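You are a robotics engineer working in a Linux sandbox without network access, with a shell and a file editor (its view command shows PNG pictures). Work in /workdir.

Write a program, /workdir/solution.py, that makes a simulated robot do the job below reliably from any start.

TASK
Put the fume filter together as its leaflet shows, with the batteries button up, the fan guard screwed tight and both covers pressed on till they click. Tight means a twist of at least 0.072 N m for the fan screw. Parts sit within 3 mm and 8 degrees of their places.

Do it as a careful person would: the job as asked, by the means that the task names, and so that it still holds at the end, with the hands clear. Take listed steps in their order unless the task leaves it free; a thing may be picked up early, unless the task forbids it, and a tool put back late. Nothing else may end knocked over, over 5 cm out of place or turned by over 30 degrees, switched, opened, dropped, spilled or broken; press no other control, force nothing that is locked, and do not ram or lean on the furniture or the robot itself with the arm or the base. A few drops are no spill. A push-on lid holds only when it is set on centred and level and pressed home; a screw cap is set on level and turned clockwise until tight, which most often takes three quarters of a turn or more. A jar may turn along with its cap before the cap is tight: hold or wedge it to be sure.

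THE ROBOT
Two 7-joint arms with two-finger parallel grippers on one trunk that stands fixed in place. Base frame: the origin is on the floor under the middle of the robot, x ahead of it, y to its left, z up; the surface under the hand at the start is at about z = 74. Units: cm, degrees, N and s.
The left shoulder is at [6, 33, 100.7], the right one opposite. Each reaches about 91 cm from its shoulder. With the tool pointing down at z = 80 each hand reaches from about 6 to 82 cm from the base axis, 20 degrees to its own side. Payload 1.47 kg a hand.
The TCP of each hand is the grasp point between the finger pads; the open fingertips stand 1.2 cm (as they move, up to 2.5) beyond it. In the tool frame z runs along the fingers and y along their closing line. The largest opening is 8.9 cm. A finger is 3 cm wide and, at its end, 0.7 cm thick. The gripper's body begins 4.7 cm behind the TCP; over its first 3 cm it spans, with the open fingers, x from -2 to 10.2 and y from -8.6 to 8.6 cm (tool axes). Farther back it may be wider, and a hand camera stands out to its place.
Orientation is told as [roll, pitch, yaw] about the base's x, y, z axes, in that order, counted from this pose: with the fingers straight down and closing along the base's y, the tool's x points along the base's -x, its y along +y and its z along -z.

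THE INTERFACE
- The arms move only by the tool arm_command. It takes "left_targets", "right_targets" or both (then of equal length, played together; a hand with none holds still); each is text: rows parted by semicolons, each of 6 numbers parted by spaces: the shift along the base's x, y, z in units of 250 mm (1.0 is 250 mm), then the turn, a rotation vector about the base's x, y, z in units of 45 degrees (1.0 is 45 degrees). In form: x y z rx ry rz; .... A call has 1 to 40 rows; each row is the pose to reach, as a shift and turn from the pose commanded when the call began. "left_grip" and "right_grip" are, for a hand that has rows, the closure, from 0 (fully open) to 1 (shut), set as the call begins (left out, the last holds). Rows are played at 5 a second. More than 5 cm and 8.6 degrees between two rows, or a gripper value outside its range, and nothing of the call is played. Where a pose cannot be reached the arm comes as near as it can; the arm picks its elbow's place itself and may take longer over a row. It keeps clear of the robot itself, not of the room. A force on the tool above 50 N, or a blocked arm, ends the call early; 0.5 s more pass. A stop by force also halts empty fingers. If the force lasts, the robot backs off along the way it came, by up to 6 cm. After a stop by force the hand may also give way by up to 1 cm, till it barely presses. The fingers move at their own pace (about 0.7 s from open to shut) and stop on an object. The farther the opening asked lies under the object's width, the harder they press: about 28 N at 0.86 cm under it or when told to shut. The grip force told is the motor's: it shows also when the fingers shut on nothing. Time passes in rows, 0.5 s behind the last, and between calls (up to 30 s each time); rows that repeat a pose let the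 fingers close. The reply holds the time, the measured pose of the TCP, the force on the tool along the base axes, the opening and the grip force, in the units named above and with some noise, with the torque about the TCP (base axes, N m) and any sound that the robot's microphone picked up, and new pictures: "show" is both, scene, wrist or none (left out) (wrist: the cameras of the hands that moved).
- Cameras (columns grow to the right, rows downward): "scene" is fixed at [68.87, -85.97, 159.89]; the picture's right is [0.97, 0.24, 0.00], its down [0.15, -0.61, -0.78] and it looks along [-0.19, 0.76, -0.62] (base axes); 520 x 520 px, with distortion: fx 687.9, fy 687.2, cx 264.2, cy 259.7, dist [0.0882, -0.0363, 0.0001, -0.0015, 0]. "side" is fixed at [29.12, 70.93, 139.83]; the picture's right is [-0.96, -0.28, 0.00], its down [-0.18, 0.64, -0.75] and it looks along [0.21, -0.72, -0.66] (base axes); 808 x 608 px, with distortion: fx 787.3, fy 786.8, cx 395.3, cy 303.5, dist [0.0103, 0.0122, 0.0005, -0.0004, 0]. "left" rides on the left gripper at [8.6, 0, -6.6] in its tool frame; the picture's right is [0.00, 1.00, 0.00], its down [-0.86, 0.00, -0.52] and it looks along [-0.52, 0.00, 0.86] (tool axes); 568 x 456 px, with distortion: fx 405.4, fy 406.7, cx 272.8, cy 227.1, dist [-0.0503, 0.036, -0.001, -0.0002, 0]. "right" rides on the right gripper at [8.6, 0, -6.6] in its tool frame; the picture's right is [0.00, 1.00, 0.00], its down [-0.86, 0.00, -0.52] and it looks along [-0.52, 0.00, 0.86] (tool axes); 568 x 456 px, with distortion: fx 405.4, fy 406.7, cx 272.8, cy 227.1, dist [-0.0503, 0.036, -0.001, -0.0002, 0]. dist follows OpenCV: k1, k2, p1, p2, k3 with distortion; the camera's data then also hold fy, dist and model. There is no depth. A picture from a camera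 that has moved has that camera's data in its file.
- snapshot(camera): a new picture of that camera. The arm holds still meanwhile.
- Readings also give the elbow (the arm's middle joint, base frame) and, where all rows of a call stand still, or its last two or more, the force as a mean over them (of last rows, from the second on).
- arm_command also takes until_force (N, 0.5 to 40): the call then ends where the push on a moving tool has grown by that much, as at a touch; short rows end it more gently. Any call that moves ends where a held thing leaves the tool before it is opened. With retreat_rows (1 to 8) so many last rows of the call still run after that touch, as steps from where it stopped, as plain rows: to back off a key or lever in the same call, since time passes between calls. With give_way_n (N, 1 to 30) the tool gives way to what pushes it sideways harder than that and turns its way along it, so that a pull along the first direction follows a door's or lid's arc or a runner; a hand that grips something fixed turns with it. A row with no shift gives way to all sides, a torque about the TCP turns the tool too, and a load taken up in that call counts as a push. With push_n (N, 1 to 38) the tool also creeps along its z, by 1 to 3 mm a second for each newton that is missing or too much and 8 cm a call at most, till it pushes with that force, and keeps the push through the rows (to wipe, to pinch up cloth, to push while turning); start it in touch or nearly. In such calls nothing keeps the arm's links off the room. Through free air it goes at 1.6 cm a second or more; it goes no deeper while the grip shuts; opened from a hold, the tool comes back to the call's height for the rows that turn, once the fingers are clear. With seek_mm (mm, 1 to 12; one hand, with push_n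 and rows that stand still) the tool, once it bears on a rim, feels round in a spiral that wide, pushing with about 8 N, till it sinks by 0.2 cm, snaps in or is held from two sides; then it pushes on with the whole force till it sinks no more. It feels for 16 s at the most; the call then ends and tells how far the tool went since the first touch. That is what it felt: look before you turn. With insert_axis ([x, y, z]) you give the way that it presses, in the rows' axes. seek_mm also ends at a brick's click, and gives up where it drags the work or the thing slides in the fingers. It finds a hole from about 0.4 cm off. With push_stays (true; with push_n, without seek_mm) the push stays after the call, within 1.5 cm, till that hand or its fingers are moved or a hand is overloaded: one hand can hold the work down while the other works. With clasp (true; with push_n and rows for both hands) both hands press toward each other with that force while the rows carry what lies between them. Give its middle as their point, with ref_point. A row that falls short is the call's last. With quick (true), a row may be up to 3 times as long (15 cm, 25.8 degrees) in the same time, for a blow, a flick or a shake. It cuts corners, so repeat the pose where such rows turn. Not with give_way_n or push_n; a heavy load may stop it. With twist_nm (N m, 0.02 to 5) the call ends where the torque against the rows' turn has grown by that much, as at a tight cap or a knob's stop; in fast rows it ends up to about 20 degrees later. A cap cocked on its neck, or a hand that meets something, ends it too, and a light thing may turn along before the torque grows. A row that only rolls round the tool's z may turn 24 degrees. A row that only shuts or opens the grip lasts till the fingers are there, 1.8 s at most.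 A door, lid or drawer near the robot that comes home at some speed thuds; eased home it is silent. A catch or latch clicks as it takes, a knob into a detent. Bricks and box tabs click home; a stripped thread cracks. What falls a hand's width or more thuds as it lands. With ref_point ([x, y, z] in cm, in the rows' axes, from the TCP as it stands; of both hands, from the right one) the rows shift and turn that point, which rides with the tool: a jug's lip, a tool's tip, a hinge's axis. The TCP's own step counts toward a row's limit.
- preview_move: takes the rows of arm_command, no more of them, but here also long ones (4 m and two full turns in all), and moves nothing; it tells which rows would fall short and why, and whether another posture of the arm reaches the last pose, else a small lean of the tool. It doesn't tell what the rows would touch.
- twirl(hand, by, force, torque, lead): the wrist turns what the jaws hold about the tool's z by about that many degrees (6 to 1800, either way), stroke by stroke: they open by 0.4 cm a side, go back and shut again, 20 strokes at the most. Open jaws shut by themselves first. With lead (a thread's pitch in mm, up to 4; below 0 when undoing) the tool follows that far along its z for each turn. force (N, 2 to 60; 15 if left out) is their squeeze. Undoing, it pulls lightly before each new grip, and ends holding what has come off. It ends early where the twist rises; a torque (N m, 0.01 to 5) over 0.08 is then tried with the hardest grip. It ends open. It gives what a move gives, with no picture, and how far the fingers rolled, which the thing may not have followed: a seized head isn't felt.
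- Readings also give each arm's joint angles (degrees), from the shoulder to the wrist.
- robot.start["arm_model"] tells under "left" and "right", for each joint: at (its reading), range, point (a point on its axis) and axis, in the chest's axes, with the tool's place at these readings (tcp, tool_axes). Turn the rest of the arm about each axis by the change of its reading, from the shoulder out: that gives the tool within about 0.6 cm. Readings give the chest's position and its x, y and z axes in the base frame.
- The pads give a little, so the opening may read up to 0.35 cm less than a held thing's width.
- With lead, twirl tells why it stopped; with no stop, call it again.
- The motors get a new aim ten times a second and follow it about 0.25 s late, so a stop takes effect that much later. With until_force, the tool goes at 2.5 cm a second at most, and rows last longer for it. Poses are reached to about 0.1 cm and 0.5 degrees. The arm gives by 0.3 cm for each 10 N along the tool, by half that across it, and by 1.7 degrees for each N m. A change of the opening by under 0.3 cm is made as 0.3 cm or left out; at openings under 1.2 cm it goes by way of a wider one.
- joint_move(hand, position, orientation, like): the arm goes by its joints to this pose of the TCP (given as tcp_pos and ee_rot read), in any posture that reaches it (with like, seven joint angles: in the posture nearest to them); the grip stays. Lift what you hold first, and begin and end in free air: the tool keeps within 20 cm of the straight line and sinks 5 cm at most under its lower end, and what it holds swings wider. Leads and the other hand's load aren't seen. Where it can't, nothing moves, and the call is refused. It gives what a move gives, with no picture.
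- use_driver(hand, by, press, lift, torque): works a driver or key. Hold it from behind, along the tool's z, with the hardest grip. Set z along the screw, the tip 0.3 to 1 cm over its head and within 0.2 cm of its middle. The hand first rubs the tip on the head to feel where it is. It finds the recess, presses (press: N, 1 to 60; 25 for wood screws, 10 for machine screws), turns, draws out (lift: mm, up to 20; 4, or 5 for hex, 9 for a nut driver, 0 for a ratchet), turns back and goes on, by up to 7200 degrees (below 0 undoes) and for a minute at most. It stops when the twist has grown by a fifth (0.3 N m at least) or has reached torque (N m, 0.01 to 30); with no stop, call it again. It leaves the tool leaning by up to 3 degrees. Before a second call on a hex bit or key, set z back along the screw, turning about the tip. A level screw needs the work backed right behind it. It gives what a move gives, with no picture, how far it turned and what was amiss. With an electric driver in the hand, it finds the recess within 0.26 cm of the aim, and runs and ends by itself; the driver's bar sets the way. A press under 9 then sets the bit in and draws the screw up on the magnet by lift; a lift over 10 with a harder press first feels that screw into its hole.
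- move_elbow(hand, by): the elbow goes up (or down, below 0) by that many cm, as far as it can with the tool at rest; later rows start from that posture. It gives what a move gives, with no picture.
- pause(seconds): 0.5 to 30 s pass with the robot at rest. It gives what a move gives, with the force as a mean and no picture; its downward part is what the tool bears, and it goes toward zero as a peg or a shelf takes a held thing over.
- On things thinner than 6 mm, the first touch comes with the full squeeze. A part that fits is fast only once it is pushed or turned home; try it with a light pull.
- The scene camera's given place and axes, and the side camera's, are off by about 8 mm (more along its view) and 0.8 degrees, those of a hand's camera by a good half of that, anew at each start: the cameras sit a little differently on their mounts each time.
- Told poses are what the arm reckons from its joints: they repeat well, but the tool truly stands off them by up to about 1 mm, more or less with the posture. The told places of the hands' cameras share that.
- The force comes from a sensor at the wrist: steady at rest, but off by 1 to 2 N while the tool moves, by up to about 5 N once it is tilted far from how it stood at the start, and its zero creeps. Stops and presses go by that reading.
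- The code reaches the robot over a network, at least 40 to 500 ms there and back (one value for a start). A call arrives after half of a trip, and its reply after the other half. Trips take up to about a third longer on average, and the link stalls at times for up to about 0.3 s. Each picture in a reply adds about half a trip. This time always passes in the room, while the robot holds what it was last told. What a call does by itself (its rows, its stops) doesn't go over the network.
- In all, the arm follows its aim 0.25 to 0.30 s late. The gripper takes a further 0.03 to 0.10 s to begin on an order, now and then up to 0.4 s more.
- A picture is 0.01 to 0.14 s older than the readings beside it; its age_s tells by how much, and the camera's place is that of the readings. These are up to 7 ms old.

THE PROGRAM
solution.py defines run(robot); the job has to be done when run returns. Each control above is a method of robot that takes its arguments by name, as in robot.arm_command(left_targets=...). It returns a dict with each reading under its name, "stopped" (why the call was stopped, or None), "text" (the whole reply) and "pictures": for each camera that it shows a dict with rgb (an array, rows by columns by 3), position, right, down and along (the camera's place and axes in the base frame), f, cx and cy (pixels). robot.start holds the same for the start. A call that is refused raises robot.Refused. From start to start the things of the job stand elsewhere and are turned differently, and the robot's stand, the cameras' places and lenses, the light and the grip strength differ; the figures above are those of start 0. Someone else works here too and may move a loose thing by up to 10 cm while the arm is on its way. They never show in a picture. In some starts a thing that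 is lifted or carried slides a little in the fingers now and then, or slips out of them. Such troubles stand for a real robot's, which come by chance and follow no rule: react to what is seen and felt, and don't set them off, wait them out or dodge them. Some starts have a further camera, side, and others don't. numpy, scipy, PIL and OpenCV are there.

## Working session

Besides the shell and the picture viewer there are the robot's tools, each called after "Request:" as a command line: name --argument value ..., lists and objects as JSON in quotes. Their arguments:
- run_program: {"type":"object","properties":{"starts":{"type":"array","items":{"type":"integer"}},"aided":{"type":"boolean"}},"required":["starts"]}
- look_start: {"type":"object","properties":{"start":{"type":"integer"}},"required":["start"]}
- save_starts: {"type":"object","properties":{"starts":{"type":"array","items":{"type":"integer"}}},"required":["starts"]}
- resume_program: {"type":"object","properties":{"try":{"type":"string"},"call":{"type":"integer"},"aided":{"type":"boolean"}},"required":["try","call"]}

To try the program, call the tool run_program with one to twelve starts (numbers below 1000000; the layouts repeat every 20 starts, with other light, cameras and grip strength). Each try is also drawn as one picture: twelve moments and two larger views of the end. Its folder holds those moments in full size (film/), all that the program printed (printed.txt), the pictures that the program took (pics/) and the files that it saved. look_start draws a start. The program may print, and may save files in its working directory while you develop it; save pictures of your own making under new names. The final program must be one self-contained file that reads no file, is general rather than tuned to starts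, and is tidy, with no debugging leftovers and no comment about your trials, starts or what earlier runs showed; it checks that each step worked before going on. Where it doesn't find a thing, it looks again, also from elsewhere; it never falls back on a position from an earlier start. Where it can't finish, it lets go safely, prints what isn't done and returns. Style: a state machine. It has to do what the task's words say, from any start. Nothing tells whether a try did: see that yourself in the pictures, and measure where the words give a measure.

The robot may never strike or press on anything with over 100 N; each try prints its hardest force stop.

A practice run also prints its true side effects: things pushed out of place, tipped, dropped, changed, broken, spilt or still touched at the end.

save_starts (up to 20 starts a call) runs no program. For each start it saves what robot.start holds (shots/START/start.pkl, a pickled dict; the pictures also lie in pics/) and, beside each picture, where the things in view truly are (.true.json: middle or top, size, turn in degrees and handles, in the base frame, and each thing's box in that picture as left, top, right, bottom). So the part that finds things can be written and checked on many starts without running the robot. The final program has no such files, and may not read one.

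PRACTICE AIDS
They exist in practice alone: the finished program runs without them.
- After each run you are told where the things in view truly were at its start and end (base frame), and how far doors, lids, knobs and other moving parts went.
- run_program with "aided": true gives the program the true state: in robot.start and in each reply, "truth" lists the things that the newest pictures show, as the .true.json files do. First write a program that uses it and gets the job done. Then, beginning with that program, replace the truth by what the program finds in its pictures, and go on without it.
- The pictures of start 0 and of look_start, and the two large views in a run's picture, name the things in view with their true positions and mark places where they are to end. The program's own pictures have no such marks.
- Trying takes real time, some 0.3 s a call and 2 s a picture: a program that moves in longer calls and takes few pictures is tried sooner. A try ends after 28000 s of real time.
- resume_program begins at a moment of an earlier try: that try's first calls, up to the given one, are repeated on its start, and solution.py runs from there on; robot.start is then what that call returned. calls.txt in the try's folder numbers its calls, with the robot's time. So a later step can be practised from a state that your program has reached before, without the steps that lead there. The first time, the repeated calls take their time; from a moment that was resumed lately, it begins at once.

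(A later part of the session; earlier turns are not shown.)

Request:
run_program --starts '[0,4,9,13]'

```text
start 0: the program ran to its end; ended at 968 s after 443 calls; force stops 0; side effects: none; picture: runs/022_start0/film.png
truly, at the start (base frame, cm): green battery middle [44.2, -1.2, 77.5], turned -69.0 degrees; green battery middle [44.0, 34.9, 77.5], turned 62.0 degrees; yellow dust filter middle [50.5, 34.0, 77.5], turned -90.0 degrees; carbon cartridge middle [64.4, 24.1, 77.5], turned 36.0 degrees; carbon cartridge middle [56.8, 28.6, 77.5], turned 92.0 degrees; filter fan middle [44.7, 8.3, 75.6], turned 59.0 degrees; fan guard middle [54.6, -18.8, 75.3], turned -33.0 degrees; fan screw middle [39.8, -14.3, 75.2], turned 149.0 degrees; fan screw middle [63.5, -1.5, 75.2], turned -1.0 degrees; green battery cover middle [64.3, 31.6, 76.1], turned 49.0 degrees; blue cartridge cover middle [56.4, 22.2, 76.1], turned -67.0 degrees; stubby screwdriver middle [47.0, -18.6, 79.7], turned 95.0 degrees; fume filter housing middle [56.5, 7.5, 76.9], turned -90.0 degrees; fume filter parts board middle [51.0, 7.5, 75.9], turned -90.0 degrees; folded teal t-shirt middle [52.6, 59.1, 76.9], turned -89.0 degrees; folded teal t-shirt middle [54.3, 59.6, 74.9], turned -91.0 degrees
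truly, at the end (base frame, cm): green battery middle [57.7, 15.0, 77.9], turned -61.0 degrees; green battery middle [55.2, 15.0, 77.9], turned 155.0 degrees; yellow dust filter middle [56.5, 12.0, 77.9], turned -90.0 degrees; carbon cartridge middle [56.4, 7.9, 77.9], turned 90.0 degrees; carbon cartridge middle [56.4, 10.1, 77.9], turned 91.0 degrees; filter fan middle [56.4, 2.0, 79.2], turned 90.0 degrees; fan guard middle [56.4, 2.0, 79.8], turned -90.0 degrees; fan screw middle [39.8, -14.3, 75.2], turned 149.0 degrees; fan screw middle [63.5, -1.5, 75.2], turned -1.0 degrees; green battery cover middle [64.3, 31.6, 76.1], turned 49.0 degrees; blue cartridge cover middle [56.4, 22.2, 76.1], turned -67.0 degrees; folded teal t-shirt middle [52.4, 58.6, 76.9], turned -86.0 degrees; folded teal t-shirt middle [54.0, 59.5, 74.9], turned -89.0 degrees; stubby screwdriver middle [47.0, -18.6, 79.7], turned 95.0 degrees
fit, battery: the part does not go in
take, screw: the fingers met something
take, screw: the fingers met something
take, screw: the fingers met something
take, screw: the fingers met something
take, screw: the fingers met something
take, screw: the fingers met something
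take, screw: the fingers met something
take, screw: the fingers met something
take, screw: the fingers met something
take, screw: the fingers met something
take, screw: the fingers met something
Not done: screw, screw, screwdriver, blue cover, green cover, screw not tight, screw not tight

start 4: the program ran to its end; ended at 1173 s after 453 calls; force stops 0; side effects: none; picture: runs/022_start4/film.png
truly, at the start (base frame, cm): green battery middle [53.9, 17.4, 77.5], turned 15.0 degrees; green battery middle [47.7, 19.2, 77.5], turned 31.0 degrees; yellow dust filter middle [55.5, 34.0, 77.5], turned -90.0 degrees; carbon cartridge middle [48.0, 12.3, 77.5], turned -90.0 degrees; carbon cartridge middle [62.1, 35.4, 77.5], turned -41.0 degrees; filter fan middle [42.9, 1.9, 75.6], turned -71.0 degrees; fan guard middle [68.2, -20.1, 75.3], turned -108.0 degrees; fan screw middle [50.4, 2.6, 75.2], turned -30.0 degrees; fan screw middle [48.4, -15.1, 75.2], turned -21.0 degrees; green battery cover middle [63.9, 27.5, 76.1], turned 121.0 degrees; blue cartridge cover middle [42.9, 26.2, 76.1], turned -64.0 degrees; stubby screwdriver middle [52.0, -18.6, 79.7], turned 95.0 degrees; fume filter parts board middle [56.0, 7.5, 75.9], turned -90.0 degrees; fume filter housing middle [61.5, 7.5, 76.9], turned -90.0 degrees; folded teal t-shirt middle [57.6, 59.1, 76.9], turned -89.0 degrees; folded teal t-shirt middle [59.3, 59.6, 74.9], turned -91.0 degrees
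truly, at the end (base frame, cm): green battery middle [49.5, 7.5, 77.5], turned 41.0 degrees; green battery middle [72.9, 13.3, 75.4], turned 121.0 degrees; yellow dust filter middle [55.0, 34.5, 77.5], turned -93.0 degrees; carbon cartridge middle [46.2, 13.3, 77.5], turned -93.0 degrees; carbon cartridge middle [61.7, 35.5, 77.5], turned -44.0 degrees; filter fan middle [40.5, 3.2, 75.6], turned -74.0 degrees; fan guard middle [64.5, -20.2, 75.3], turned -111.0 degrees; fan screw middle [48.0, 3.4, 75.2], turned -34.0 degrees; fan screw middle [44.9, -14.1, 75.2], turned -24.0 degrees; green battery cover middle [63.0, 27.5, 76.1], turned 117.0 degrees; blue cartridge cover middle [42.0, 27.5, 76.1], turned -67.0 degrees; folded teal t-shirt middle [57.6, 59.1, 76.9], turned -89.0 degrees; folded teal t-shirt middle [59.3, 59.6, 74.9], turned -91.0 degrees
take, battery: the part is not where it was
fit, battery: the part has slid too far in the fingers
take, battery: the part is not where it was
fit, battery: the part has slid too far in the fingers
fit, battery: the part does not go in
fit, battery: the part has slid too far in the fingers
fit, battery: the part has slid too far in the fingers
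fit, battery: the part has slid too far in the fingers
Not done: battery, battery, yellow filter, carbon cartridge, carbon cartridge, fan, fan guard, screw, screw, screwdriver, blue cover, green cover, screw not tight, screw not tight

start 9: the program ran to its end; ended at 2120 s after 771 calls; force stops 0; side effects: none; picture: runs/022_start9/film.png
truly, at the start (base frame, cm): green battery middle [41.9, 9.8, 77.5], turned -111.0 degrees; green battery middle [61.6, 27.0, 77.5], turned 136.0 degrees; yellow dust filter middle [45.5, 34.0, 77.5], turned -90.0 degrees; carbon cartridge middle [43.9, 27.1, 77.5], turned 38.0 degrees; carbon cartridge middle [33.8, 28.6, 77.5], turned 153.0 degrees; filter fan middle [32.2, -7.2, 75.6], turned 0.0 degrees; fan guard middle [54.0, -24.7, 75.3], turned -168.0 degrees; fan screw middle [46.5, -7.9, 75.2], turned -39.0 degrees; fan screw middle [34.3, -0.6, 75.2], turned 130.0 degrees; green battery cover middle [32.3, 36.2, 76.1], turned 55.0 degrees; blue cartridge cover middle [31.2, 12.7, 76.1], turned 150.0 degrees; stubby screwdriver middle [42.0, -18.7, 79.7], turned 95.0 degrees; fume filter housing middle [51.5, 7.5, 76.9], turned -90.0 degrees; fume filter parts board middle [46.0, 7.5, 75.9], turned -90.0 degrees; fume filter leaflet middle [76.4, 2.4, 87.3], turned -89.0 degrees
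truly, at the end (base frame, cm): green battery middle [52.6, 15.0, 77.9], turned -117.0 degrees; green battery middle [50.2, 15.0, 77.9], turned -98.0 degrees; yellow dust filter middle [51.4, 12.0, 77.9], turned -90.0 degrees; carbon cartridge middle [51.4, 10.1, 77.9], turned 90.0 degrees; carbon cartridge middle [51.4, 7.9, 77.9], turned 90.0 degrees; filter fan middle [51.4, 2.1, 79.2], turned -90.0 degrees; fan guard middle [51.4, 2.1, 79.8], turned -90.0 degrees; fan screw middle [48.8, 2.1, 79.4], turned -173.0 degrees; fan screw middle [54.2, 2.1, 79.4], turned 26.0 degrees; green battery cover middle [51.4, 15.0, 79.7], turned -90.0 degrees; blue cartridge cover middle [51.5, 9.7, 79.7], turned 90.0 degrees; folded teal t-shirt middle [47.6, 59.1, 76.9], turned -89.0 degrees; folded teal t-shirt middle [49.3, 59.6, 74.9], turned -91.0 degrees; stubby screwdriver middle [42.0, -18.6, 79.7], turned 84.0 degrees
fit, screw: the part has slid too far in the fingers
check, screw: the part is not in its seat
check, screwdriver: the part is not in its seat
survey, screwdriver: the part is not found
survey, screwdriver: the part is not found
The fume filter is put together.

start 13: the program ran to its end; ended at 1142 s after 464 calls; force stops 0; side effects: none; picture: runs/022_start13/film.png
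truly, at the start (base frame, cm): green battery middle [51.7, -6.4, 77.5], turned -9.0 degrees; green battery middle [48.2, 15.4, 77.5], turned 160.0 degrees; yellow dust filter middle [50.5, 34.0, 77.5], turned -90.0 degrees; carbon cartridge middle [70.7, 33.7, 76.6], turned -87.0 degrees; carbon cartridge middle [35.0, 26.4, 77.5], turned -19.0 degrees; filter fan middle [41.5, -2.4, 75.6], turned 124.0 degrees; fan guard middle [63.0, -21.3, 75.3], turned 77.0 degrees; fan screw middle [65.7, -12.2, 75.2], turned -37.0 degrees; fan screw middle [66.5, 7.9, 75.2], turned -160.0 degrees; green battery cover middle [43.8, 23.1, 76.1], turned 69.0 degrees; blue cartridge cover middle [35.6, 13.2, 76.1], turned 24.0 degrees; stubby screwdriver middle [47.0, -18.6, 79.7], turned 95.0 degrees; fume filter housing middle [56.5, 7.5, 76.9], turned -90.0 degrees; fume filter parts board middle [51.0, 7.5, 75.9], turned -90.0 degrees
truly, at the end (base frame, cm): green battery middle [57.7, 14.9, 77.9], turned -15.0 degrees; green battery middle [55.3, 14.9, 77.9], turned -77.0 degrees; yellow dust filter middle [56.5, 11.8, 77.9], turned 90.0 degrees; carbon cartridge middle [56.5, 9.9, 77.9], turned -90.0 degrees; carbon cartridge middle [56.5, 7.7, 77.9], turned -90.0 degrees; filter fan middle [56.4, 1.9, 79.2], turned 90.0 degrees; fan guard middle [56.4, 1.9, 79.8], turned 90.0 degrees; fan screw middle [65.6, -12.2, 75.2], turned -37.0 degrees; fan screw middle [66.5, 7.9, 75.2], turned -160.0 degrees; green battery cover middle [43.8, 23.1, 76.1], turned 69.0 degrees; blue cartridge cover middle [35.6, 13.2, 76.1], turned 24.0 degrees; folded teal t-shirt middle [52.6, 59.1, 76.9], turned -89.0 degrees; folded teal t-shirt middle [54.3, 59.6, 74.9], turned -91.0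 degrees; stubby screwdriver middle [47.0, -18.6, 79.7], turned 41.0 degrees
take, fan: the part is not where it was
take, screw: the fingers met something
take, screw: the fingers met something
take, screw: the fingers met something
take, screw: the fingers met something
take, screw: the fingers met something
take, screw: the fingers met something
take, screw: the fingers met something
take, screw: the fingers met something
take, screw: the fingers met something
take, screw: the fingers met something
take, screw: the fingers met something
Not done: screw, screw, screwdriver, blue cover, green cover, screw not tight, screw not tight
```

```bash
cd /workdir/runs; cut -c1-230 022_start4/log.txt | grep -v "^  #.*look" | awk '/== PLAN/{f=1} f' | head -90
```

```text
== PLAN @155 battery setbacks=0 cpu=224
plan battery left FIT tilt 0 w 1.8 3.6 cost 1.09 [ -9.92  -7.56  -1.04   0.05  -0.07 -90.68] [ -7.4   1.2  -0.6  -0.   -0.  -90. ]
== TAKE @155 battery setbacks=0 cpu=226
  #156 t=507.6 l arm_comma n=1 {'grip': 0.595} p=[58.45, 9.23, 89.05] r=[0.2, 9.9, 179.8] f=[1.0, -1.0, -0.5] w=3.64 j=[-3, 22, 32, 108, -21, 46, 40]  
  #157 t=509.4 l arm_comma n=4 {} p=[53.79, 17.39, 87.72] r=[0.1, 0.0, 179.3] f=[0.7, -0.8, -0.2] w=3.64 j=[-13, 14, 33, 117, -10, 51, 24]  
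sight [ 0.    0.43  0.    0.   -0.    0.03] 0.15
TROUBLE the part is not where it was
== RECOVER @158 battery setbacks=1 cpu=226
== LOCATE @158 battery setbacks=1 cpu=226
  #159 t=515.8 l arm_comma n=25 {} p=[52.57, 17.37, 85.65] r=[0.1, -0.1, 0.0] f=[0.8, -0.6, -0.1] w=3.64 j=[-40, 25, 62, 120, -28, 51, -141]  
  #161 t=519.8 l arm_comma n=13 {} p=[53.82, 16.16, 85.56] r=[0.0, 0.2, 89.9] f=[0.8, -0.4, -0.3] w=3.64 j=[-21, 20, 43, 117, -18, 49, -58]  
  #163 t=523.2 l arm_comma n=10 {} p=[53.79, 24.66, 84.96] r=[-0.1, 49.9, 90.0] f=[0.0, -1.2, 0.0] w=3.64 j=[-67, 39, 63, 123, 22, 46, -113]  
  #165 t=528.4 l arm_comma n=19 {} p=[53.34, 17.42, 85.64] r=[0.0, 9.9, -179.8] f=[1.1, -0.6, -0.3] w=3.64 j=[-12, 10, 31, 129, -15, 34, 30]  
inspect battery (array([-10.55,  -9.05,  -1.04,   0.31,   0.4 ,  89.33]), np.float64(0.7))
== PLAN @166 battery setbacks=1 cpu=227
plan battery left FIT tilt 0 w 1.8 3.6 cost 1.02 [-10.55  -9.05  -1.04  -0.4    0.31 -90.67] [ -7.4   1.2  -0.6  -0.   -0.  -90. ]
== TAKE @166 battery setbacks=1 cpu=229
  #167 t=532.9 l arm_comma n=1 {'grip': 0.595} p=[53.35, 17.41, 85.64] r=[0.1, 9.9, -179.9] f=[1.1, -0.4, -0.4] w=3.64 j=[-12, 10, 31, 129, -15, 34, 30]  
  #168 t=534.5 l arm_comma n=3 {} p=[52.37, 17.91, 87.68] r=[-0.7, 0.0, 179.5] f=[1.0, -0.4, -0.2] w=3.64 j=[-13, 11, 32, 121, -9, 50, 24]  
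sight [-0.03 -0.01 -0.   -0.03  0.01 -0.5 ] 0.65
  #170 t=538.3 l arm_comma n=7 {'until_force': 4} p=[52.31, 17.94, 81.66] r=[-0.7, 0.0, 179.0] f=[0.6, -0.7, -0.1] w=3.64 j=[-10, 18, 29, 123, -14, 42, 28]  
sight [-0.    0.02 -0.   -0.04  0.02  1.44] 0.64
  #172 t=540.1 l arm_comma n=2 {'until_force': 4} p=[52.36, 17.95, 81.23] r=[-0.2, -0.1, -179.6] f=[0.8, -1.0, 0.3] w=3.64 j=[-10, 19, 29, 123, -14, 41, 28]  
at take [ 0.06  0.04 -0.08 -0.18 -0.09  0.02]
  #173 t=541.5 l arm_comma n=1 {'grip': 0.899} p=[52.35, 17.95, 81.23] r=[-0.2, -0.1, -179.6] f=[0.7, -1.2, 0.4] w=1.76 j=[-10, 19, 29, 123, -14, 41, 28]  
  #174 t=542.9 l arm_comma n=2 {} p=[52.3, 18.03, 84.18] r=[-0.2, -0.1, -179.6] f=[0.7, -0.7, -0.3] w=1.76 j=[-11, 15, 30, 123, -11, 45, 26]  
== FIT @174 battery setbacks=1 cpu=229
  #175 t=545.4 l arm_comma n=8 {} p=[62.68, 14.89, 86.36] r=[-0.1, -0.1, 180.0] f=[0.7, -0.4, -0.4] w=1.76 j=[-6, 33, 29, 93, -18, 59, 29]  
hold battery [ 0.06 -0.02  0.01  0.1  -0.23  0.  ] 0.72 0.78 49
housing [0. 0. 0. 0. 0. 0.]
  #177 t=547.0 l arm_comma n=1 {} p=[62.68, 14.89, 86.03] r=[-0.1, -0.1, 180.0] f=[0.6, -0.5, -0.7] w=1.76 j=[-6, 33, 29, 93, -18, 58, 29]  
  #178 t=548.1 l arm_comma n=1 {} p=[62.56, 14.84, 85.87] r=[0.1, 0.4, 180.0] f=[0.4, -0.7, -0.7] w=1.76 j=[-6, 33, 29, 94, -18, 57, 29]  
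  #179 t=549.2 l arm_comma n=1 {} p=[62.52, 14.83, 85.55] r=[0.1, 0.3, -179.5] f=[0.7, -0.2, -0.4] w=1.76 j=[-6, 33, 29, 95, -18, 57, 30]  
aimed [-0.05 -0.04  3.84 -0.   -0.08  0.37]
  #180 t=550.6 l arm_comma n=9 {'until_force': 3} p=[62.66, 14.92, 85.2] r=[0.1, 0.4, -179.5] f=[0.7, -0.2, -0.1] w=1.76 j=[-6, 34, 29, 95, -19, 56, 30]  row 3 (left hand): the force on the tool changed by as much as was asked 
  #181 t=552.0 l arm_comma n=8 {'until_force': 3} p=[62.66, 14.91, 85.19] r=[0.1, 0.3, -179.5] f=[0.7, -0.2, 0.2] w=1.76 j=[-6, 34, 28, 95, -18, 56, 30]  row 2 (left hand): the force on the tool changed by as much as was asked 
lowered 3.48
  #183 t=569.9 l arm_comma n=1 {'push_n': 10, 'seek_mm': 2.5} p=[62.81, 14.64, 85.0] r=[0.2, 0.7, 179.7] f=[2.6, 2.0, 7.5] w=1.76 j=[-4, 34, 27, 95, -18, 55, 29]  {'the left tool went since the first touch': [0.09, -0.25, -0.18]}
sought [ 0.27 -0.24  3.29 -0.1  -0.48 -0.43] 
  #184 t=571.2 l arm_comma n=8 {'until_force': 3} p=[62.78, 14.63, 85.0] r=[0.1, 0.9, -179.9] f=[0.8, -0.1, 0.2] w=1.76 j=[-4, 33, 27, 95, -18, 55, 29]  row 2 (left hand): the force on the tool changed by as much as was asked 
  #185 t=572.5 l arm_comma n=8 {'until_force': 3} p=[62.77, 14.64, 85.0] r=[0.1, 0.9, -179.9] f=[1.1, -0.3, 0.0] w=1.76 j=[-4, 33, 27, 95, -18, 55, 29]  row 2 (left hand): the force on the tool changed by as much as was asked 
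lowered 3.29
  #186 t=573.8 l arm_comma n=2 {} p=[62.81, 14.62, 86.34] r=[0.1, 0.9, -179.9] f=[0.7, -0.2, -0.9] w=1.76 j=[-4, 32, 27, 94, -17, 57, 29]  
hold battery [ -0.33   0.01  -0.11   0.12 -11.53   0.01] 0.33 0.8 45
housing [0. 0. 0. 0. 0. 0.]
  #188 t=575.4 l arm_comma n=1 {} p=[62.55, 14.72, 86.05] r=[0.2, 4.2, -179.9] f=[1.1, -0.6, -0.5] w=1.76 j=[-4, 30, 27, 99, -18, 51, 30]  
  #189 t=576.5 l arm_comma n=1 {} p=[62.42, 14.75, 85.67] r=[0.2, 8.4, -179.9] f=[0.9, -0.2, -1.0] w=1.76 j=[-4, 27, 26, 104, -20, 44, 32]  
  #190 t=577.6 l arm_comma n=1 {} p=[62.09, 14.94, 85.42] r=[0.2, 11.6, -179.8] f=[0.9, -0.2, -0.5] w=1.76 j=[-4, 25, 25, 109, -22, 39, 34]  
aimed [-0.08  0.06  3.84  0.03  0.16  0.03]
  #191 t=579.0 l arm_comma n=9 {'until_force': 3} p=[62.18, 14.92, 84.98] r=[0.2, 11.5, -179.8] f=[1.3, -0.4, -0.6] w=1.76 j=[-4, 26, 25, 109, -23, 38, 34]  row 3 (left hand): the force on the tool changed by as much as was asked 
  #192 t=580.4 l arm_comma n=8 {'until_force': 3} p=[62.22, 14.9, 84.97] r=[0.2, 11.5, -179.8] f=[0.9, -0.2, -0.1] w=1.76 j=[-4, 26, 25, 109, -23, 38, 34]  row 2 (left hand): the force on the tool changed by as much as was asked 
lowered 3.39
  #194 t=598.4 l arm_comma n=1 {'push_n': 10, 'seek_mm': 2.5} p=[62.35, 14.49, 84.86] r=[0.1, 12.8, -179.6] f=[3.8, 1.3, 7.6] w=1.76 j=[-2, 26, 23, 109, -23, 37, 36]  {'the left tool went since the first touch': [0.01, -0.36, -0.0
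sought [ 0.26 -0.38  3.29  0.13 -1.04  0.25] 
  #195 t=599.6 l arm_comma n=8 {'until_force': 3} p=[62.34, 14.49, 84.86] r=[0.1, 12.7, -179.6] f=[0.7, -0.5, 0.5] w=1.76 j=[-2, 26, 23, 109, -23, 37, 36]  row 2 (left hand): the force on the tool changed by as much as was asked 
  #196 t=600.8 l arm_comma n=8 {'until_force': 3} p=[62.33, 14.52, 84.86] r=[0.0, 12.8, -179.6] f=[1.0, -0.6, 0.8] w=1.76 j=[-2, 26, 23, 109, -23, 37, 36]  row 2 (left hand): the force on the tool changed by as much as was asked 
lowered 3.29
  #197 t=602.1 l arm_comma n=2 {} p=[62.37, 14.49, 86.2] r=[0.1, 12.8, -179.6] f=[1.1, -0.6, -0.6] w=1.76 j=[-2, 24, 23, 109, -22, 38, 35]  
hold battery [ -0.16  -0.    -0.21   0.09 -10.43   0.03] 0.2 0.85 42
housing [0. 0. 0. 0. 0. 0.]
TROUBLE the part has slid too far in the fingers
== RECOVER @198 battery setbacks=2 cpu=229
  #199 t=603.7 l arm_comma n=1 {} p=[62.36, 14.51, 87.73] r=[0.1, 12.7, -179.6] f=[1.1, -1.1, -0.8] w=1.76 j=[-2, 23, 24, 108, -20, 40, 34]  
== SET_DOWN @199 battery setbacks=2 cpu=230
  #200 t=607.7 l arm_comma n=11 {} p=[48.65, 6.96, 82.34] r=[0.7, 22.1, -149.6] f=[1.1, -0.4, -0.4] w=1.76 j=[19, 15, 18, 127, -44, 37, 102]  
hold battery [-0.    0.   -0.    0.08  0.01  0.03] 0.92 0.94 41
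  #202 t=609.4 l arm_comma n=1 {'until_force': 3} p=[48.68, 6.98, 81.61] r=[0.7, 22.1, -149.6] f=[1.2, -0.4, 0.0] w=1.76 j=[19, 16, 18, 127, -45, 36, 103]  
  #203 t=611.2 l arm_comma n=3 {'until_force': 2} p=[48.73, 7.04, 80.82] r=[0.7, 22.1, -149.6] f=[1.4, -0.7, 0.6] w=1.76 j=[19, 17, 17, 127, -46, 35, 104]  row 3 (left hand): the force on the tool changed by as much as was asked 
  #204 t=612.4 l arm_comma n=1 {'until_force': 2} p=[48.73, 7.04, 80.82] r=[0.7, 22.1, -149.6] f=[1.6, -0.7, 0.5] w=1.76 j=[19, 17, 17, 127, -46, 35, 104]  row 1 (left hand): the force on the tool changed by as much as was asked 
  #205 t=613.6 l arm_comma n=1 {'grip': 0.712} p=[48.72, 7.04, 80.82] r=[0.7, 22.1, -149.6] f=[1.5, -0.7, 0.3] w=2.56 j=[19, 17, 17, 127, -46, 35, 104]  
  #206 t=615.1 l arm_comma n=3 {} p=[48.7, 7.02, 85.81] r=[0.7, 22.1, -149.6] f=[1.3, -0.4, 0.1] w=2.56 j=[18, 10, 20, 127, -38, 40, 97]  
  #207 t=622.0 l arm_comma n=30 {} p=[48.26, 7.42, 87.04] r=[-0.2, -0.2, 0.0] f=[0.7, -0.7, 0.0] w=2.56 j=[-16, 17, 50, 120, -16, 50, -137]  
  #209 t=626.0 l arm_comma n=13 {} p=[49.47, 6.28, 87.08] r=[0.0, 0.0, 89.8] f=[0.4, -0.7, -0.2] w=2.56 j=[-1, 17, 34, 116, -12, 51, -50]  
  #211 t=629.3 l arm_comma n=9 {} p=[49.45, 14.03, 84.55] r=[-0.4, 50.0, 89.8] f=[-0.6, -0.8, 0.0] w=2.56 j=[-46, 22, 54, 133, 53, 42, -128]  
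  #213 t=634.1 l arm_comma n=17 {} p=[48.97, 7.4, 87.2] r=[0.1, 9.9, -179.9] f=[0.8, -0.7, -0.3] w=2.56 j=[6, 9, 26, 127, -15, 38, 43]  
inspect battery (array([  0.02, -11.97,  -1.04,   0.  ,  -0.  ,  83.76]), np.float64(0.7))
== PLAN @214 battery setbacks=2.5 cpu=232
plan battery left FIT tilt 0 w 1.8 3.6 cost 1.1 [-11.75 -13.76  -1.03   0.47   0.09 -97.85] [ -7.4   1.2  -0.6  -0.   -0.  -90. ]
== TAKE @214 battery setbacks=2.5 cpu=233
  #215 t=638.4 l arm_comma n=1 {'grip': 0.595} p=[48.98, 7.41, 87.19] r=[0.1, 9.8, -180.0] f=[1.0, -0.6, -0.3] w=3.56 j=[6, 9, 26, 127, -15, 38, 43]  
  #216 t=640.1 l arm_comma n=4 {} p=[47.57, 19.24, 87.69] r=[0.1, 0.5, 172.3] f=[0.3, -0.9, -0.2] w=3.56 j=[-3, 1, 22, 132, 0, 47, 11]  
sight [ 0.26 -0.37  0.    0.    0.   -0.21] 0.08
TROUBLE the part is not where it was
== RECOVER @217 battery setbacks=3.5 cpu=233
== LOCATE @217 battery setbacks=3.5 cpu=233
  #218 t=646.4 l arm_comma n=24 {} p=[46.4, 19.18, 85.56] r=[-0.4, 0.0, -0.2] f=[0.6, -1.0, 0.1] w=3.56 j=[-3, 1, 22, 135, 0, 43, -161]  
  #220 t=650.5 l arm_comma n=13 {} p=[47.57, 17.99, 85.53] r=[-0.2, 0.0, 90.0] f=[0.5, -0.6, -0.3] w=3.56 j=[1, 4, 19, 132, -2, 44, -68]  
  #222 t=653.9 l arm_comma n=10 {} p=[47.58, 26.47, 84.94] r=[-0.1, 49.9, 89.8] f=[-0.3, -1.2, -0.3] w=3.56 j=[-25, 12, 12, 132, 53, 64, -139]  
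  #224 t=659.3 l arm_comma n=20 {} p=[47.16, 19.14, 85.64] r=[0.2, 10.2, -179.9] f=[0.6, -0.4, -0.1] w=3.56 j=[1, -2, 18, 143, -5, 30, 24]  
inspect battery (array([-12.73, -15.09,  -1.03,   0.44,   0.01,  85.82]), np.float64(0.73))
```

```bash
cd /workdir/runs; ls -l --time-style=full-iso ../solution.py 022_start*/log.txt 022_start4/pics/001* 022_start4/pics/000_left.png| cut -c30-; grep -h "^==" 022_start9/log.txt | awk '{printf "%s%s:%s ", $2,$3,$NF}'; echo; cut -c1-200 022_start4/log.txt | grep -v "^  #.*look" | awk '/== SURVEY/{f=1} /== PLAN/{exit} f' | sed 's/arm_comma//' | cut -c1-170
```

```text
37 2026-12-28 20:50:36.378038174 +0000 ../solution.py
06 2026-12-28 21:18:40.015231019 +0000 022_start0/log.txt
16 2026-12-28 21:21:35.138269772 +0000 022_start13/log.txt
36 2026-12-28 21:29:16.382053569 +0000 022_start4/log.txt
71 1970-01-01 00:00:00.000000000 +0000 022_start4/pics/000_left.png
16 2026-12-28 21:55:22.006684930 +0000 022_start9/log.txt
CALIBRATE@0:cpu=0 SURVEY@31:cpu=6 PLAN@141:cpu=177 TAKE@141:cpu=179 FIT@150:cpu=179 CHECK@159:cpu=179 PLAN@160:cpu=179 TAKE@160:cpu=180 FIT@169:cpu=180 CHECK@178:cpu=180 PLAN@179:cpu=180 TAKE@179:cpu=180 FIT@187:cpu=180 CHECK@196:cpu=180 PLAN@197:cpu=181 TAKE@197:cpu=181 FIT@205:cpu=181 CHECK@214:cpu=181 PLAN@215:cpu=181 TAKE@215:cpu=181 FIT@224:cpu=181 CHECK@237:cpu=182 PLAN@238:cpu=182 TAKE@238:cpu=182 FIT@247:cpu=182 CHECK@260:cpu=182 PLAN@261:cpu=182 TAKE@261:cpu=183 FIT@270:cpu=183 CHECK@279:cpu=183 PLAN@280:cpu=183 TAKE@280:cpu=183 FIT@292:cpu=184 RECOVER@305:cpu=184 SET_DOWN@306:cpu=185 PLAN@322:cpu=186 TAKE@322:cpu=187 FIT@333:cpu=187 CHECK@345:cpu=187 RECOVER@346:cpu=187 LOCATE@346:cpu=187 PLAN@354:cpu=188 TAKE@354:cpu=190 SET_DOWN@366:cpu=191 PLAN@382:cpu=192 TAKE@382:cpu=193 FIT@393:cpu=193 CHECK@405:cpu=193 PLAN@406:cpu=193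 SURVEY@406:cpu=193 PLAN@443:cpu=198 TAKE@443:cpu=198 DRIVE@452:cpu=198 FIT@476:cpu=199 CHECK@485:cpu=199 RECOVER@486:cpu=199 LOCATE@486:cpu=199 SURVEY@510:cpu=270 RECOVER@578:cpu=432 PLAN@578:cpu=432 SURVEY@578:cpu=432 RECOVER@645:cpu=539 PLAN@645:cpu=539 SURVEY@645:cpu=539 PLAN@681:cpu=544 TAKE@681:cpu=544 FIT@689:cpu=544 CHECK@698:cpu=545 PLAN@699:cpu=545 TAKE@699:cpu=545 FIT@708:cpu=545 CHECK@721:cpu=545 PLAN@722:cpu=545 TAKE@722:cpu=546 SET_DOWN@731:cpu=547 PLAN@747:cpu=548 TAKE@747:cpu=548 FIT@756:cpu=548 CHECK@769:cpu=548 PLAN@770:cpu=548 FINISH@770:cpu=548 
== SURVEY @31 battery setbacks=0 cpu=6
  #32 t=77.3 l  n=26 {} p=[65.4, 13.52, 92.78] r=[-0.1, 31.0, 89.9] f=[-0.1, -0.9, -0.5] w=8.88 j=[-42, 56, 74, 90, -27, 58, -62]  
  #34 t=79.9 l  n=5 {} p=[65.37, 27.42, 92.83] r=[-0.1, 31.0, 89.9] f=[-0.2, -0.6, -0.3] w=8.88 j=[-56, 57, 76, 90, -25, 67, -74]  
  #36 t=82.2 l  n=5 {} p=[65.26, 41.48, 92.76] r=[-0.1, 31.1, 90.0] f=[-0.3, -0.9, -0.2] w=8.88 j=[-62, 60, 74, 78, -26, 78, -86]  
  #38 t=84.9 l  n=6 {} p=[48.28, 41.37, 92.74] r=[-0.1, 31.0, 89.9] f=[0.0, -0.7, -0.3] w=8.88 j=[-103, 52, 93, 121, -22, 69, -87]  
  #40 t=87.2 l  n=5 {} p=[48.29, 27.34, 92.81] r=[-0.1, 31.0, 89.9] f=[-0.3, -0.6, -0.4] w=8.88 j=[-95, 48, 98, 132, -20, 55, -74]  
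  #42 t=89.6 l  n=5 {} p=[48.3, 13.4, 92.79] r=[0.0, 31.0, 89.9] f=[0.0, -0.6, -0.1] w=8.88 j=[-76, 41, 96, 133, -17, 42, -61]  
  #44 t=93.4 l  n=12 {} p=[27.82, 49.9, 104.97] r=[-0.1, 0.2, 59.9] f=[0.3, -0.2, -0.2] w=8.88 j=[-136, 72, 138, 133, -41, 108, -107]  
  #45 t=98.0 r  n=18 {} p=[65.56, 1.7, 92.83] r=[0.0, 30.8, -89.8] f=[0.5, 0.8, 1.0] w=8.88 j=[35, 39, -19, 76, 47, 63, -90]  
  #47 t=100.4 r  n=5 {} p=[65.56, -12.4, 92.83] r=[0.1, 30.8, -89.9] f=[0.4, 0.8, 1.0] w=8.88 j=[27, 31, -23, 88, 47, 67, -103]  
  #49 t=102.9 r  n=5 {} p=[65.62, -26.38, 92.85] r=[0.0, 30.8, -89.9] f=[0.6, 0.5, 0.6] w=8.88 j=[16, 31, -28, 88, 46, 76, -115]  
  #51 t=105.5 r  n=6 {} p=[48.56, -26.36, 92.84] r=[-0.1, 31.0, -90.0] f=[0.7, 0.7, 0.6] w=8.88 j=[24, -3, -28, 130, 34, 60, -114]  
  #53 t=107.9 r  n=5 {} p=[48.57, -12.3, 92.8] r=[-0.1, 31.0, -90.0] f=[0.3, 0.7, 0.9] w=8.88 j=[32, -1, -17, 130, 40, 50, -101]  
  #55 t=110.4 r  n=5 {} p=[48.52, 1.62, 92.81] r=[-0.2, 31.0, -90.1] f=[0.4, 0.7, 0.7] w=8.88 j=[40, 8, -8, 120, 42, 43, -88]  
driver [26.58 -9.55  1.03 -0.41 -0.4  13.97] 0.417436728584458
found screwdriver [ -26.83   -4.41   -2.07    2.58 -123.93 -128.22] 0.17
  #57 t=133.0 r  n=16 {} p=[27.98, -50.05, 105.01] r=[0.2, -0.1, -59.9] f=[0.2, 0.2, 0.4] w=8.88 j=[11, -50, -32, 136, -24, 89, -131]  
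  #58 t=136.3 l  n=11 {} p=[56.89, 33.07, 86.06] r=[-0.1, 0.2, 90.1] f=[0.4, -0.1, 0.0] w=8.88 j=[-64, 39, 73, 114, -44, 61, -60]  
  #60 t=139.6 l  n=10 {} p=[56.94, 40.95, 83.58] r=[-0.1, 49.9, 90.2] f=[-0.6, -0.6, -0.1] w=8.88 j=[-82, 73, 75, 100, -22, 68, -94]  
  #62 t=144.9 l  n=19 {} p=[56.42, 34.29, 86.15] r=[0.0, 9.9, -179.9] f=[0.5, -0.3, -0.1] w=8.88 j=[-60, 17, 59, 127, -24, 36, 16]  
  #64 t=150.2 l  n=20 {} p=[57.85, 35.25, 86.06] r=[0.0, 15.2, 45.0] f=[-0.4, -0.6, -0.2] w=8.88 j=[-62, 55, 75, 98, -41, 78, -112]  
inspect screwdriver (array([-40.28,   0.75,  -3.37,  93.48,  45.26, -98.3 ]), np.float64(0.21))
found screwdriver [  30.41    6.49   -2.14 -123.78    2.91  128.06] 0.3
  #66 t=183.8 l  n=11 {} p=[27.82, 49.92, 104.94] r=[-0.1, 0.2, 60.1] f=[0.6, -0.4, -0.3] w=8.88 j=[-143, 66, 139, 134, -38, 102, -112]  
  #67 t=187.8 r  n=15 {} p=[68.12, -21.55, 86.01] r=[0.0, -0.1, -90.0] f=[0.9, 0.5, 0.1] w=8.88 j=[25, 39, -19, 82, 14, 62, -87]  
  #69 t=191.8 r  n=9 {} p=[68.11, -29.97, 85.35] r=[0.0, 49.8, -90.0] f=[1.0, 0.9, 1.0] w=8.88 j=[-11, 46, -3, 78, 52, 78, -125]  
  #71 t=196.7 r  n=17 {} p=[67.63, -22.75, 86.1] r=[0.0, 10.2, -179.9] f=[0.4, 0.4, -0.1] w=8.88 j=[39, 34, -35, 98, 24, 45, -5]  
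  #73 t=202.9 r  n=20 {} p=[69.05, -23.78, 86.0] r=[0.1, 15.0, -45.0] f=[0.0, 0.5, 0.5] w=8.88 j=[6, 49, -2, 62, 13, 80, -135]  
inspect screwdriver (array([ 47.82,  10.11,  -3.02, -68.01,  67.73,  70.3 ]), np.float64(0.29))
found screwdriver [25.12  7.62 -2.04 75.48 53.94 55.86] 0.26
  #75 t=235.9 r  n=8 {} p=[68.0, -17.49, 86.16] r=[0.0, -0.1, 0.2] f=[-0.1, 0.2, -0.1] w=8.88 j=[14, 39, 1, 80, -1, 62, -166]  
  #77 t=239.9 r  n=13 {} p=[69.21, -16.28, 86.12] r=[0.0, 0.2, -89.9] f=[-0.1, 0.3, 0.3] w=8.88 j=[25, 43, -15, 74, 11, 65, -81]  
  #79 t=243.2 r  n=9 {} p=[69.27, -24.17, 83.66] r=[0.2, 49.9, -89.9] f=[1.0, 1.0, 0.7] w=8.88 j=[-10, 47, 4, 79, 50, 71, -122]  
  #81 t=248.3 r  n=18 {} p=[68.74, -17.52, 86.3] r=[-0.2, 9.9, 179.8] f=[0.2, 0.6, -0.3] w=8.88 j=[40, 37, -32, 91, 22, 48, 2]  
inspect screwdriver (array([   9.95,   10.9 ,   -2.15,  124.9 ,    0.28, -129.25]), np.float64(0.22))
found fan [   5.61  -18.63   -2.99   -1.09   -1.1  -160.91] 0.81
  #83 t=284.8 r  n=26 {} p=[41.71, 2.01, 85.17] r=[0.0, 0.2, 0.0] f=[0.3, 0.4, 0.0] w=8.88 j=[41, 14, 4, 119, -1, 47, -135]  
  #85 t=288.9 r  n=13 {} p=[42.97, 3.15, 85.21] r=[-0.2, 0.0, -90.1] f=[0.3, 0.3, 0.0] w=8.88 j=[52, 17, -8, 115, 3, 48, -48]  
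  #87 t=292.1 r  n=9 {} p=[42.91, -5.4, 84.56] r=[0.0, 50.1, -90.1] f=[1.4, 0.7, 0.9] w=8.88 j=[22, 7, -1, 140, 81, 47, -136]  
  #89 t=296.9 r  n=17 {} p=[42.43, 1.92, 85.3] r=[0.0, 9.9, -179.7] f=[0.1, 0.6, -0.3] w=8.88 j=[60, 12, -15, 126, -7, 37, 51]  
inspect fan (array([   5.59,  -18.6 ,   -2.9 ,    0.04,   -0.05, -160.84]), np.float64(0.68))
found blue cover [ -18.76  -18.56   -2.46   -0.54    0.87 -153.71] 0.86
  #91 t=305.9 r  n=26 {} p=[41.8, 26.32, 85.7] r=[0.0, 0.1, 0.1] f=[0.3, 0.8, 0.0] w=8.88 j=[49, 55, 21, 54, -18, 73, -114]  
  #93 t=309.9 r  n=13 {} p=[42.93, 27.53, 85.74] r=[-0.2, 0.0, -89.7] f=[0.1, 0.0, -0.1] w=8.88 j=[56, 62, 7, 41, -6, 78, -30]  
  #95 t=314.0 r  n=14 {} p=[42.92, 18.97, 85.11] r=[-0.1, 49.8, -90.0] f=[0.6, 0.8, 0.8] w=8.88 j=[3, 41, 55, 115, 54, 4, -103]  
  #97 t=320.1 r  n=22 {} p=[42.45, 26.36, 85.88] r=[-0.1, 10.0, 180.0] f=[0.4, 0.7, -0.1] w=8.88 j=[69, 49, -13, 65, 1, 61, 60]  
inspect blue cover (array([ -18.71,  -18.58,   -2.48,   -0.18,    0.59, -153.52]), np.float64(0.83))
found green cover [ -20.02    2.43   -2.49   -0.42    1.01 -149.61] 0.82
found fan guard [ 27.64   6.7   -3.19   0.38   0.18 162.1 ] 0.94
  #99 t=329.2 r  n=26 {} p=[66.1, -20.12, 86.7] r=[-0.1, 0.1, 0.0] f=[0.1, 0.3, 0.1] w=8.88 j=[3, 34, 12, 87, -8, 60, -163]  
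  #101 t=333.2 r  n=13 {} p=[68.35, -18.82, 85.05] r=[-0.2, 0.0, -89.9] f=[0.0, 0.3, 0.1] w=8.88 j=[15, 40, -3, 80, 2, 61, -78]  
  #103 t=336.6 r  n=9 {} p=[68.31, -27.42, 84.41] r=[0.2, 49.8, -89.8] f=[1.2, 0.9, 1.0] w=8.88 j=[-20, 46, 14, 81, 42, 70, -120]  
  #105 t=341.4 r  n=17 {} p=[67.82, -20.12, 85.1] r=[-0.2, 10.0, -179.9] f=[0.7, 0.4, 0.0] w=8.88 j=[28, 33, -19, 97, 12, 43, 5]  
inspect fan guard (array([ 27.63,   6.66,  -3.19,  -0.  ,   0.04, 161.98]), np.float64(0.92))
found battery [-9.92 -7.56 -1.04 -0.06 -0.05 89.32] 0.63
found battery [-11.75 -13.76  -1.03   0.09  -0.46  82.15] 0.77
found carbon cartridge [ -27.94    0.65   -1.03   -0.02   -0.12 -130.82] 0.83
found carbon cartridge [ -4.8  -13.5   -1.03  -1.02   0.42 179.98] 0.76
found yellow filter [-26.51  -5.97  -1.    -0.12   0.09 178.97] 0.54
found screw [   5.02  -11.12   -3.24 -118.56    4.05  131.58] 0.78
  #107 t=358.0 r  n=26 {} p=[49.26, 2.53, 84.94] r=[0.1, 0.1, 0.2] f=[0.2, 0.2, -0.2] w=8.88 j=[24, 26, 17, 104, -9, 52, -135]  
  #109 t=362.0 r  n=13 {} p=[50.46, 3.72, 84.98] r=[-0.1, 0.1, -90.0] f=[-0.1, 0.2, 0.1] w=8.88 j=[37, 28, 3, 100, -2, 53, -49]  
  #111 t=365.2 r  n=9 {} p=[50.45, -4.79, 84.32] r=[-0.1, 49.9, -90.0] f=[0.9, 0.8, 1.0] w=8.88 j=[-1, 19, 21, 126, 70, 44, -129]  
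  #113 t=370.2 r  n=18 {} p=[49.97, 2.54, 85.03] r=[0.1, 9.9, -180.0] f=[0.5, 0.2, -0.2] w=8.88 j=[50, 21, -10, 112, -5, 40, 44]  
inspect screw (array([   4.96,  -11.16,   -3.24, -115.95,    9.04,  128.68]), np.float64(0.83))
found screw [  22.66  -13.15   -3.22 -120.33    0.44  133.55] 0.68
  #115 t=378.4 r  n=26 {} p=[47.27, -15.08, 84.96] r=[0.1, -0.1, 0.3] f=[0.3, 0.5, 0.4] w=8.88 j=[14, 6, 10, 131, -1, 43, -156]  
  #117 t=382.3 r  n=13 {} p=[48.43, -13.85, 84.99] r=[-0.1, 0.0, -90.1] f=[0.0, 0.5, 0.4] w=8.88 j=[20, 9, 5, 127, -1, 44, -65]  
  #119 t=385.7 r  n=10 {} p=[48.48, -22.39, 84.38] r=[0.1, 49.8, -89.9] f=[0.7, 0.9, 0.6] w=8.88 j=[-5, 13, -2, 132, 60, 62, -140]  
  #121 t=391.1 r  n=20 {} p=[47.98, -15.5, 84.82] r=[-0.2, 9.9, 179.8] f=[1.6, -5.8, -2.8] w=8.88 j=[26, 2, -3, 139, -7, 30, 30]  
inspect screw (array([ 11.28,  -5.14,  -2.47,  12.66,  45.57, -29.36]), np.float64(0.64))
  #123 t=409.0 r  n=26 {} p=[55.27, -3.74, 85.72] r=[0.1, -0.1, 0.1] f=[0.0, 0.2, 0.4] w=8.88 j=[13, 28, 20, 101, -11, 54, -142]  
  #125 t=413.0 r  n=13 {} p=[56.47, -2.46, 85.76] r=[0.1, 0.1, -89.9] f=[0.2, 0.4, 0.5] w=8.88 j=[26, 29, 6, 96, -3, 55, -57]  
  #127 t=416.2 r  n=9 {} p=[56.46, -11.03, 85.07] r=[-0.2, 50.1, -90.2] f=[0.9, 0.8, 0.9] w=8.88 j=[-12, 26, 23, 116, 58, 50, -125]  
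  #129 t=421.2 r  n=18 {} p=[55.9, -3.73, 85.82] r=[-0.3, 10.0, -180.0] f=[0.4, 0.2, 0.1] w=8.88 j=[40, 22, -9, 110, -3, 40, 34]  
inspect screw (array([ 30.21, -15.37,  -3.22,  70.42,  61.04, -78.22]), np.float64(0.76))
  #131 t=429.0 r  n=26 {} p=[45.34, -22.47, 85.45] r=[0.9, -0.7, 0.2] f=[3.0, 4.5, 6.0] w=8.92 j=[12, -2, 3, 140, 1, 41, -166]  
  #133 t=433.2 r  n=13 {} p=[46.25, -21.43, 84.94] r=[0.1, -0.1, -90.0] f=[-0.1, 0.2, 0.2] w=8.88 j=[12, 1, 4, 137, 0, 42, -74]  
  #135 t=436.6 r  n=10 {} p=[46.25, -29.96, 84.33] r=[0.0, 50.1, -89.8] f=[0.7, 0.8, 1.0] w=8.88 j=[-13, 13, -5, 132, 52, 69, -144]  
  #137 t=442.0 r  n=20 {} p=[45.57, -22.63, 84.98] r=[-0.1, 9.9, -179.8] f=[-3.3, 0.5, 0.3] w=8.88 j=[10, -6, 6, 148, -4, 28, 19]  
inspect screw (array([  24.76,   -1.03,   -2.78, -128.02,   47.7 ,   80.53]), np.float64(0.44))
found screw [ -9.24   0.93   0.74  73.15  59.06 -81.25] 0.73
  #139 t=460.4 r  n=18 {} p=[28.02, -50.05, 104.96] r=[-0.1, 0.1, -59.9] f=[0.6, 0.4, 0.2] w=8.88 j=[20, -54, -36, 135, -28, 93, -125]  
  #140 t=464.1 l  n=14 {} p=[61.09, 16.73, 88.89] r=[0.1, 0.0, 0.0] f=[1.0, 0.2, -0.4] w=8.88 j=[-35, 46, 69, 95, -45, 71, -136]  
  #142 t=468.1 l  n=13 {} p=[62.27, 15.55, 88.94] r=[0.1, 0.0, 90.1] f=[0.8, -0.7, -0.4] w=8.88 j=[-23, 38, 52, 92, -32, 66, -53]  
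  #144 t=471.3 l  n=9 {} p=[62.33, 23.38, 86.41] r=[0.0, 49.9, 89.9] f=[0.0, -0.6, -0.1] w=8.88 j=[-61, 62, 70, 103, -8, 51, -90]  
  #146 t=476.0 l  n=17 {} p=[61.82, 16.66, 89.01] r=[0.1, 10.0, 179.9] f=[1.3, -0.2, 0.2] w=8.88 j=[-14, 23, 35, 107, -22, 46, 32]  
inspect screw (array([ -1.77,  -2.48,   0.75,  69.22,  61.87, -76.88]), np.float64(0.82))
  #148 t=488.8 l  n=26 {} p=[57.7, 9.31, 88.92] r=[0.1, 0.0, 0.1] f=[0.8, -0.5, -0.3] w=8.88 j=[-27, 44, 67, 97, -43, 69, -129]  
  #150 t=492.8 l  n=13 {} p=[58.9, 8.08, 88.89] r=[-0.2, 0.1, 90.1] f=[0.8, -0.4, 0.1] w=8.88 j=[-14, 36, 50, 94, -30, 64, -46]  
  #152 t=496.0 l  n=9 {} p=[58.87, 15.87, 86.42] r=[0.1, 50.0, 89.9] f=[-0.2, -0.8, -0.9] w=8.88 j=[-58, 58, 72, 114, -5, 40, -86]  
  #154 t=501.0 l  n=18 {} p=[58.44, 9.24, 89.05] r=[0.2, 9.9, 179.9] f=[1.0, -1.0, -0.3] w=8.88 j=[-3, 21, 32, 108, -21, 46, 40]  
inspect screw (array([ -1.57,  -2.08,   0.76,  65.6 ,  64.28, -72.87]), np.float64(0.75))ls: cannot access '022_start4/pics/001*': No such file or directory
```

```bash
cd /workdir/runs; f() { cut -c1-260 $1 | grep -v "^  #.*look" | sed 's/arm_comma//; s/the force on the tool changed by as much as was asked/TOUCH/; s/ j=\[[^]]*\]//' ; }; f 022_start0/log.txt | awk '/== PLAN.*screw/{f=1} f' | head -22; f 022_start9/log.txt | awk '/== PLAN @279/{f=1} /== PLAN @406/{exit} f' | grep -v "t=.* n=[0-9]* {} " | cut -c1-210
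```

```text
== PLAN @296 screw setbacks=0 cpu=192
plan screw left FIT tilt 24 w 0.9 2.7 cost 1.89 [ -27.38  -20.57   -3.27  117.48    6.03 -130.39] [  5.5   2.7   2.3   0.   -0.  -75. ]
== TAKE @296 screw setbacks=0 cpu=192
  #297 t=663.6 l  n=1 {'grip': 0.696} p=[56.54, 1.91, 86.64] r=[0.6, 0.3, 0.2] f=[0.0, 0.0, -0.5] w=2.68  
  #298 t=667.8 l  n=17 {} p=[34.9, 42.94, 84.14] r=[-0.2, 59.9, 95.8] f=[0.5, -0.1, -0.1] w=2.68  
sight [ 0.1  -0.04  0.    0.    0.    0.  ] 0.79
  #300 t=672.4 l  n=9 {'until_force': 4} p=[35.57, 37.88, 78.62] r=[-0.2, 59.9, 95.9] f=[0.3, -0.1, -0.1] w=2.68  row 9 (left hand): TOUCH 
  #301 t=673.6 l  n=1 {'until_force': 4} p=[35.5, 37.82, 78.43] r=[-0.2, 59.8, 95.9] f=[0.1, -0.4, 1.2] w=2.68  row 1 (left hand): TOUCH 
TROUBLE the fingers met something
== RECOVER @301 screw setbacks=1 cpu=193
  #302 t=675.0 l  n=3 {} p=[35.54, 37.75, 84.25] r=[-0.2, 59.8, 95.8] f=[0.5, -0.1, -0.2] w=2.68  
== LOCATE @302 screw setbacks=1 cpu=193
  #303 t=678.4 l  n=13 {} p=[35.81, 33.68, 85.65] r=[0.2, 0.2, 90.1] f=[0.1, 0.2, -0.2] w=2.68  
  #305 t=681.5 l  n=10 {} p=[35.91, 42.19, 84.98] r=[0.1, 50.2, 89.9] f=[0.4, -0.2, -0.2] w=2.68  
  #307 t=686.4 l  n=19 {} p=[35.43, 34.86, 85.7] r=[0.2, 10.5, 179.9] f=[0.0, 0.2, -0.2] w=2.68  
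  #309 t=691.5 l  n=20 {} p=[36.83, 35.78, 85.61] r=[0.0, 15.3, 44.8] f=[0.0, -0.1, -0.3] w=2.68  
inspect screw (array([ -27.42,  -20.48,   -3.27,  118.96,    3.12, -132.04]), np.float64(0.76))
== PLAN @310 screw setbacks=1 cpu=193
plan screw left FIT tilt 24 w 0.9 2.7 cost 1.81 [ -27.42  -20.48   -3.27  118.96    3.12 -132.04] [  5.5   2.7   2.3   0.   -0.  -75. ]
== TAKE @310 screw setbacks=1 cpu=194
  #311 t=693.9 l  n=1 {'grip': 0.696} p=[36.82, 35.79, 85.61] r=[0.0, 15.3, 44.9] f=[0.0, 0.0, -0.2] w=2.68  
  #312 t=696.7 l  n=10 {} p=[35.36, 42.96, 84.18] r=[-0.1, 60.4, 93.0] f=[0.3, -0.3, 0.0] w=2.68  
```

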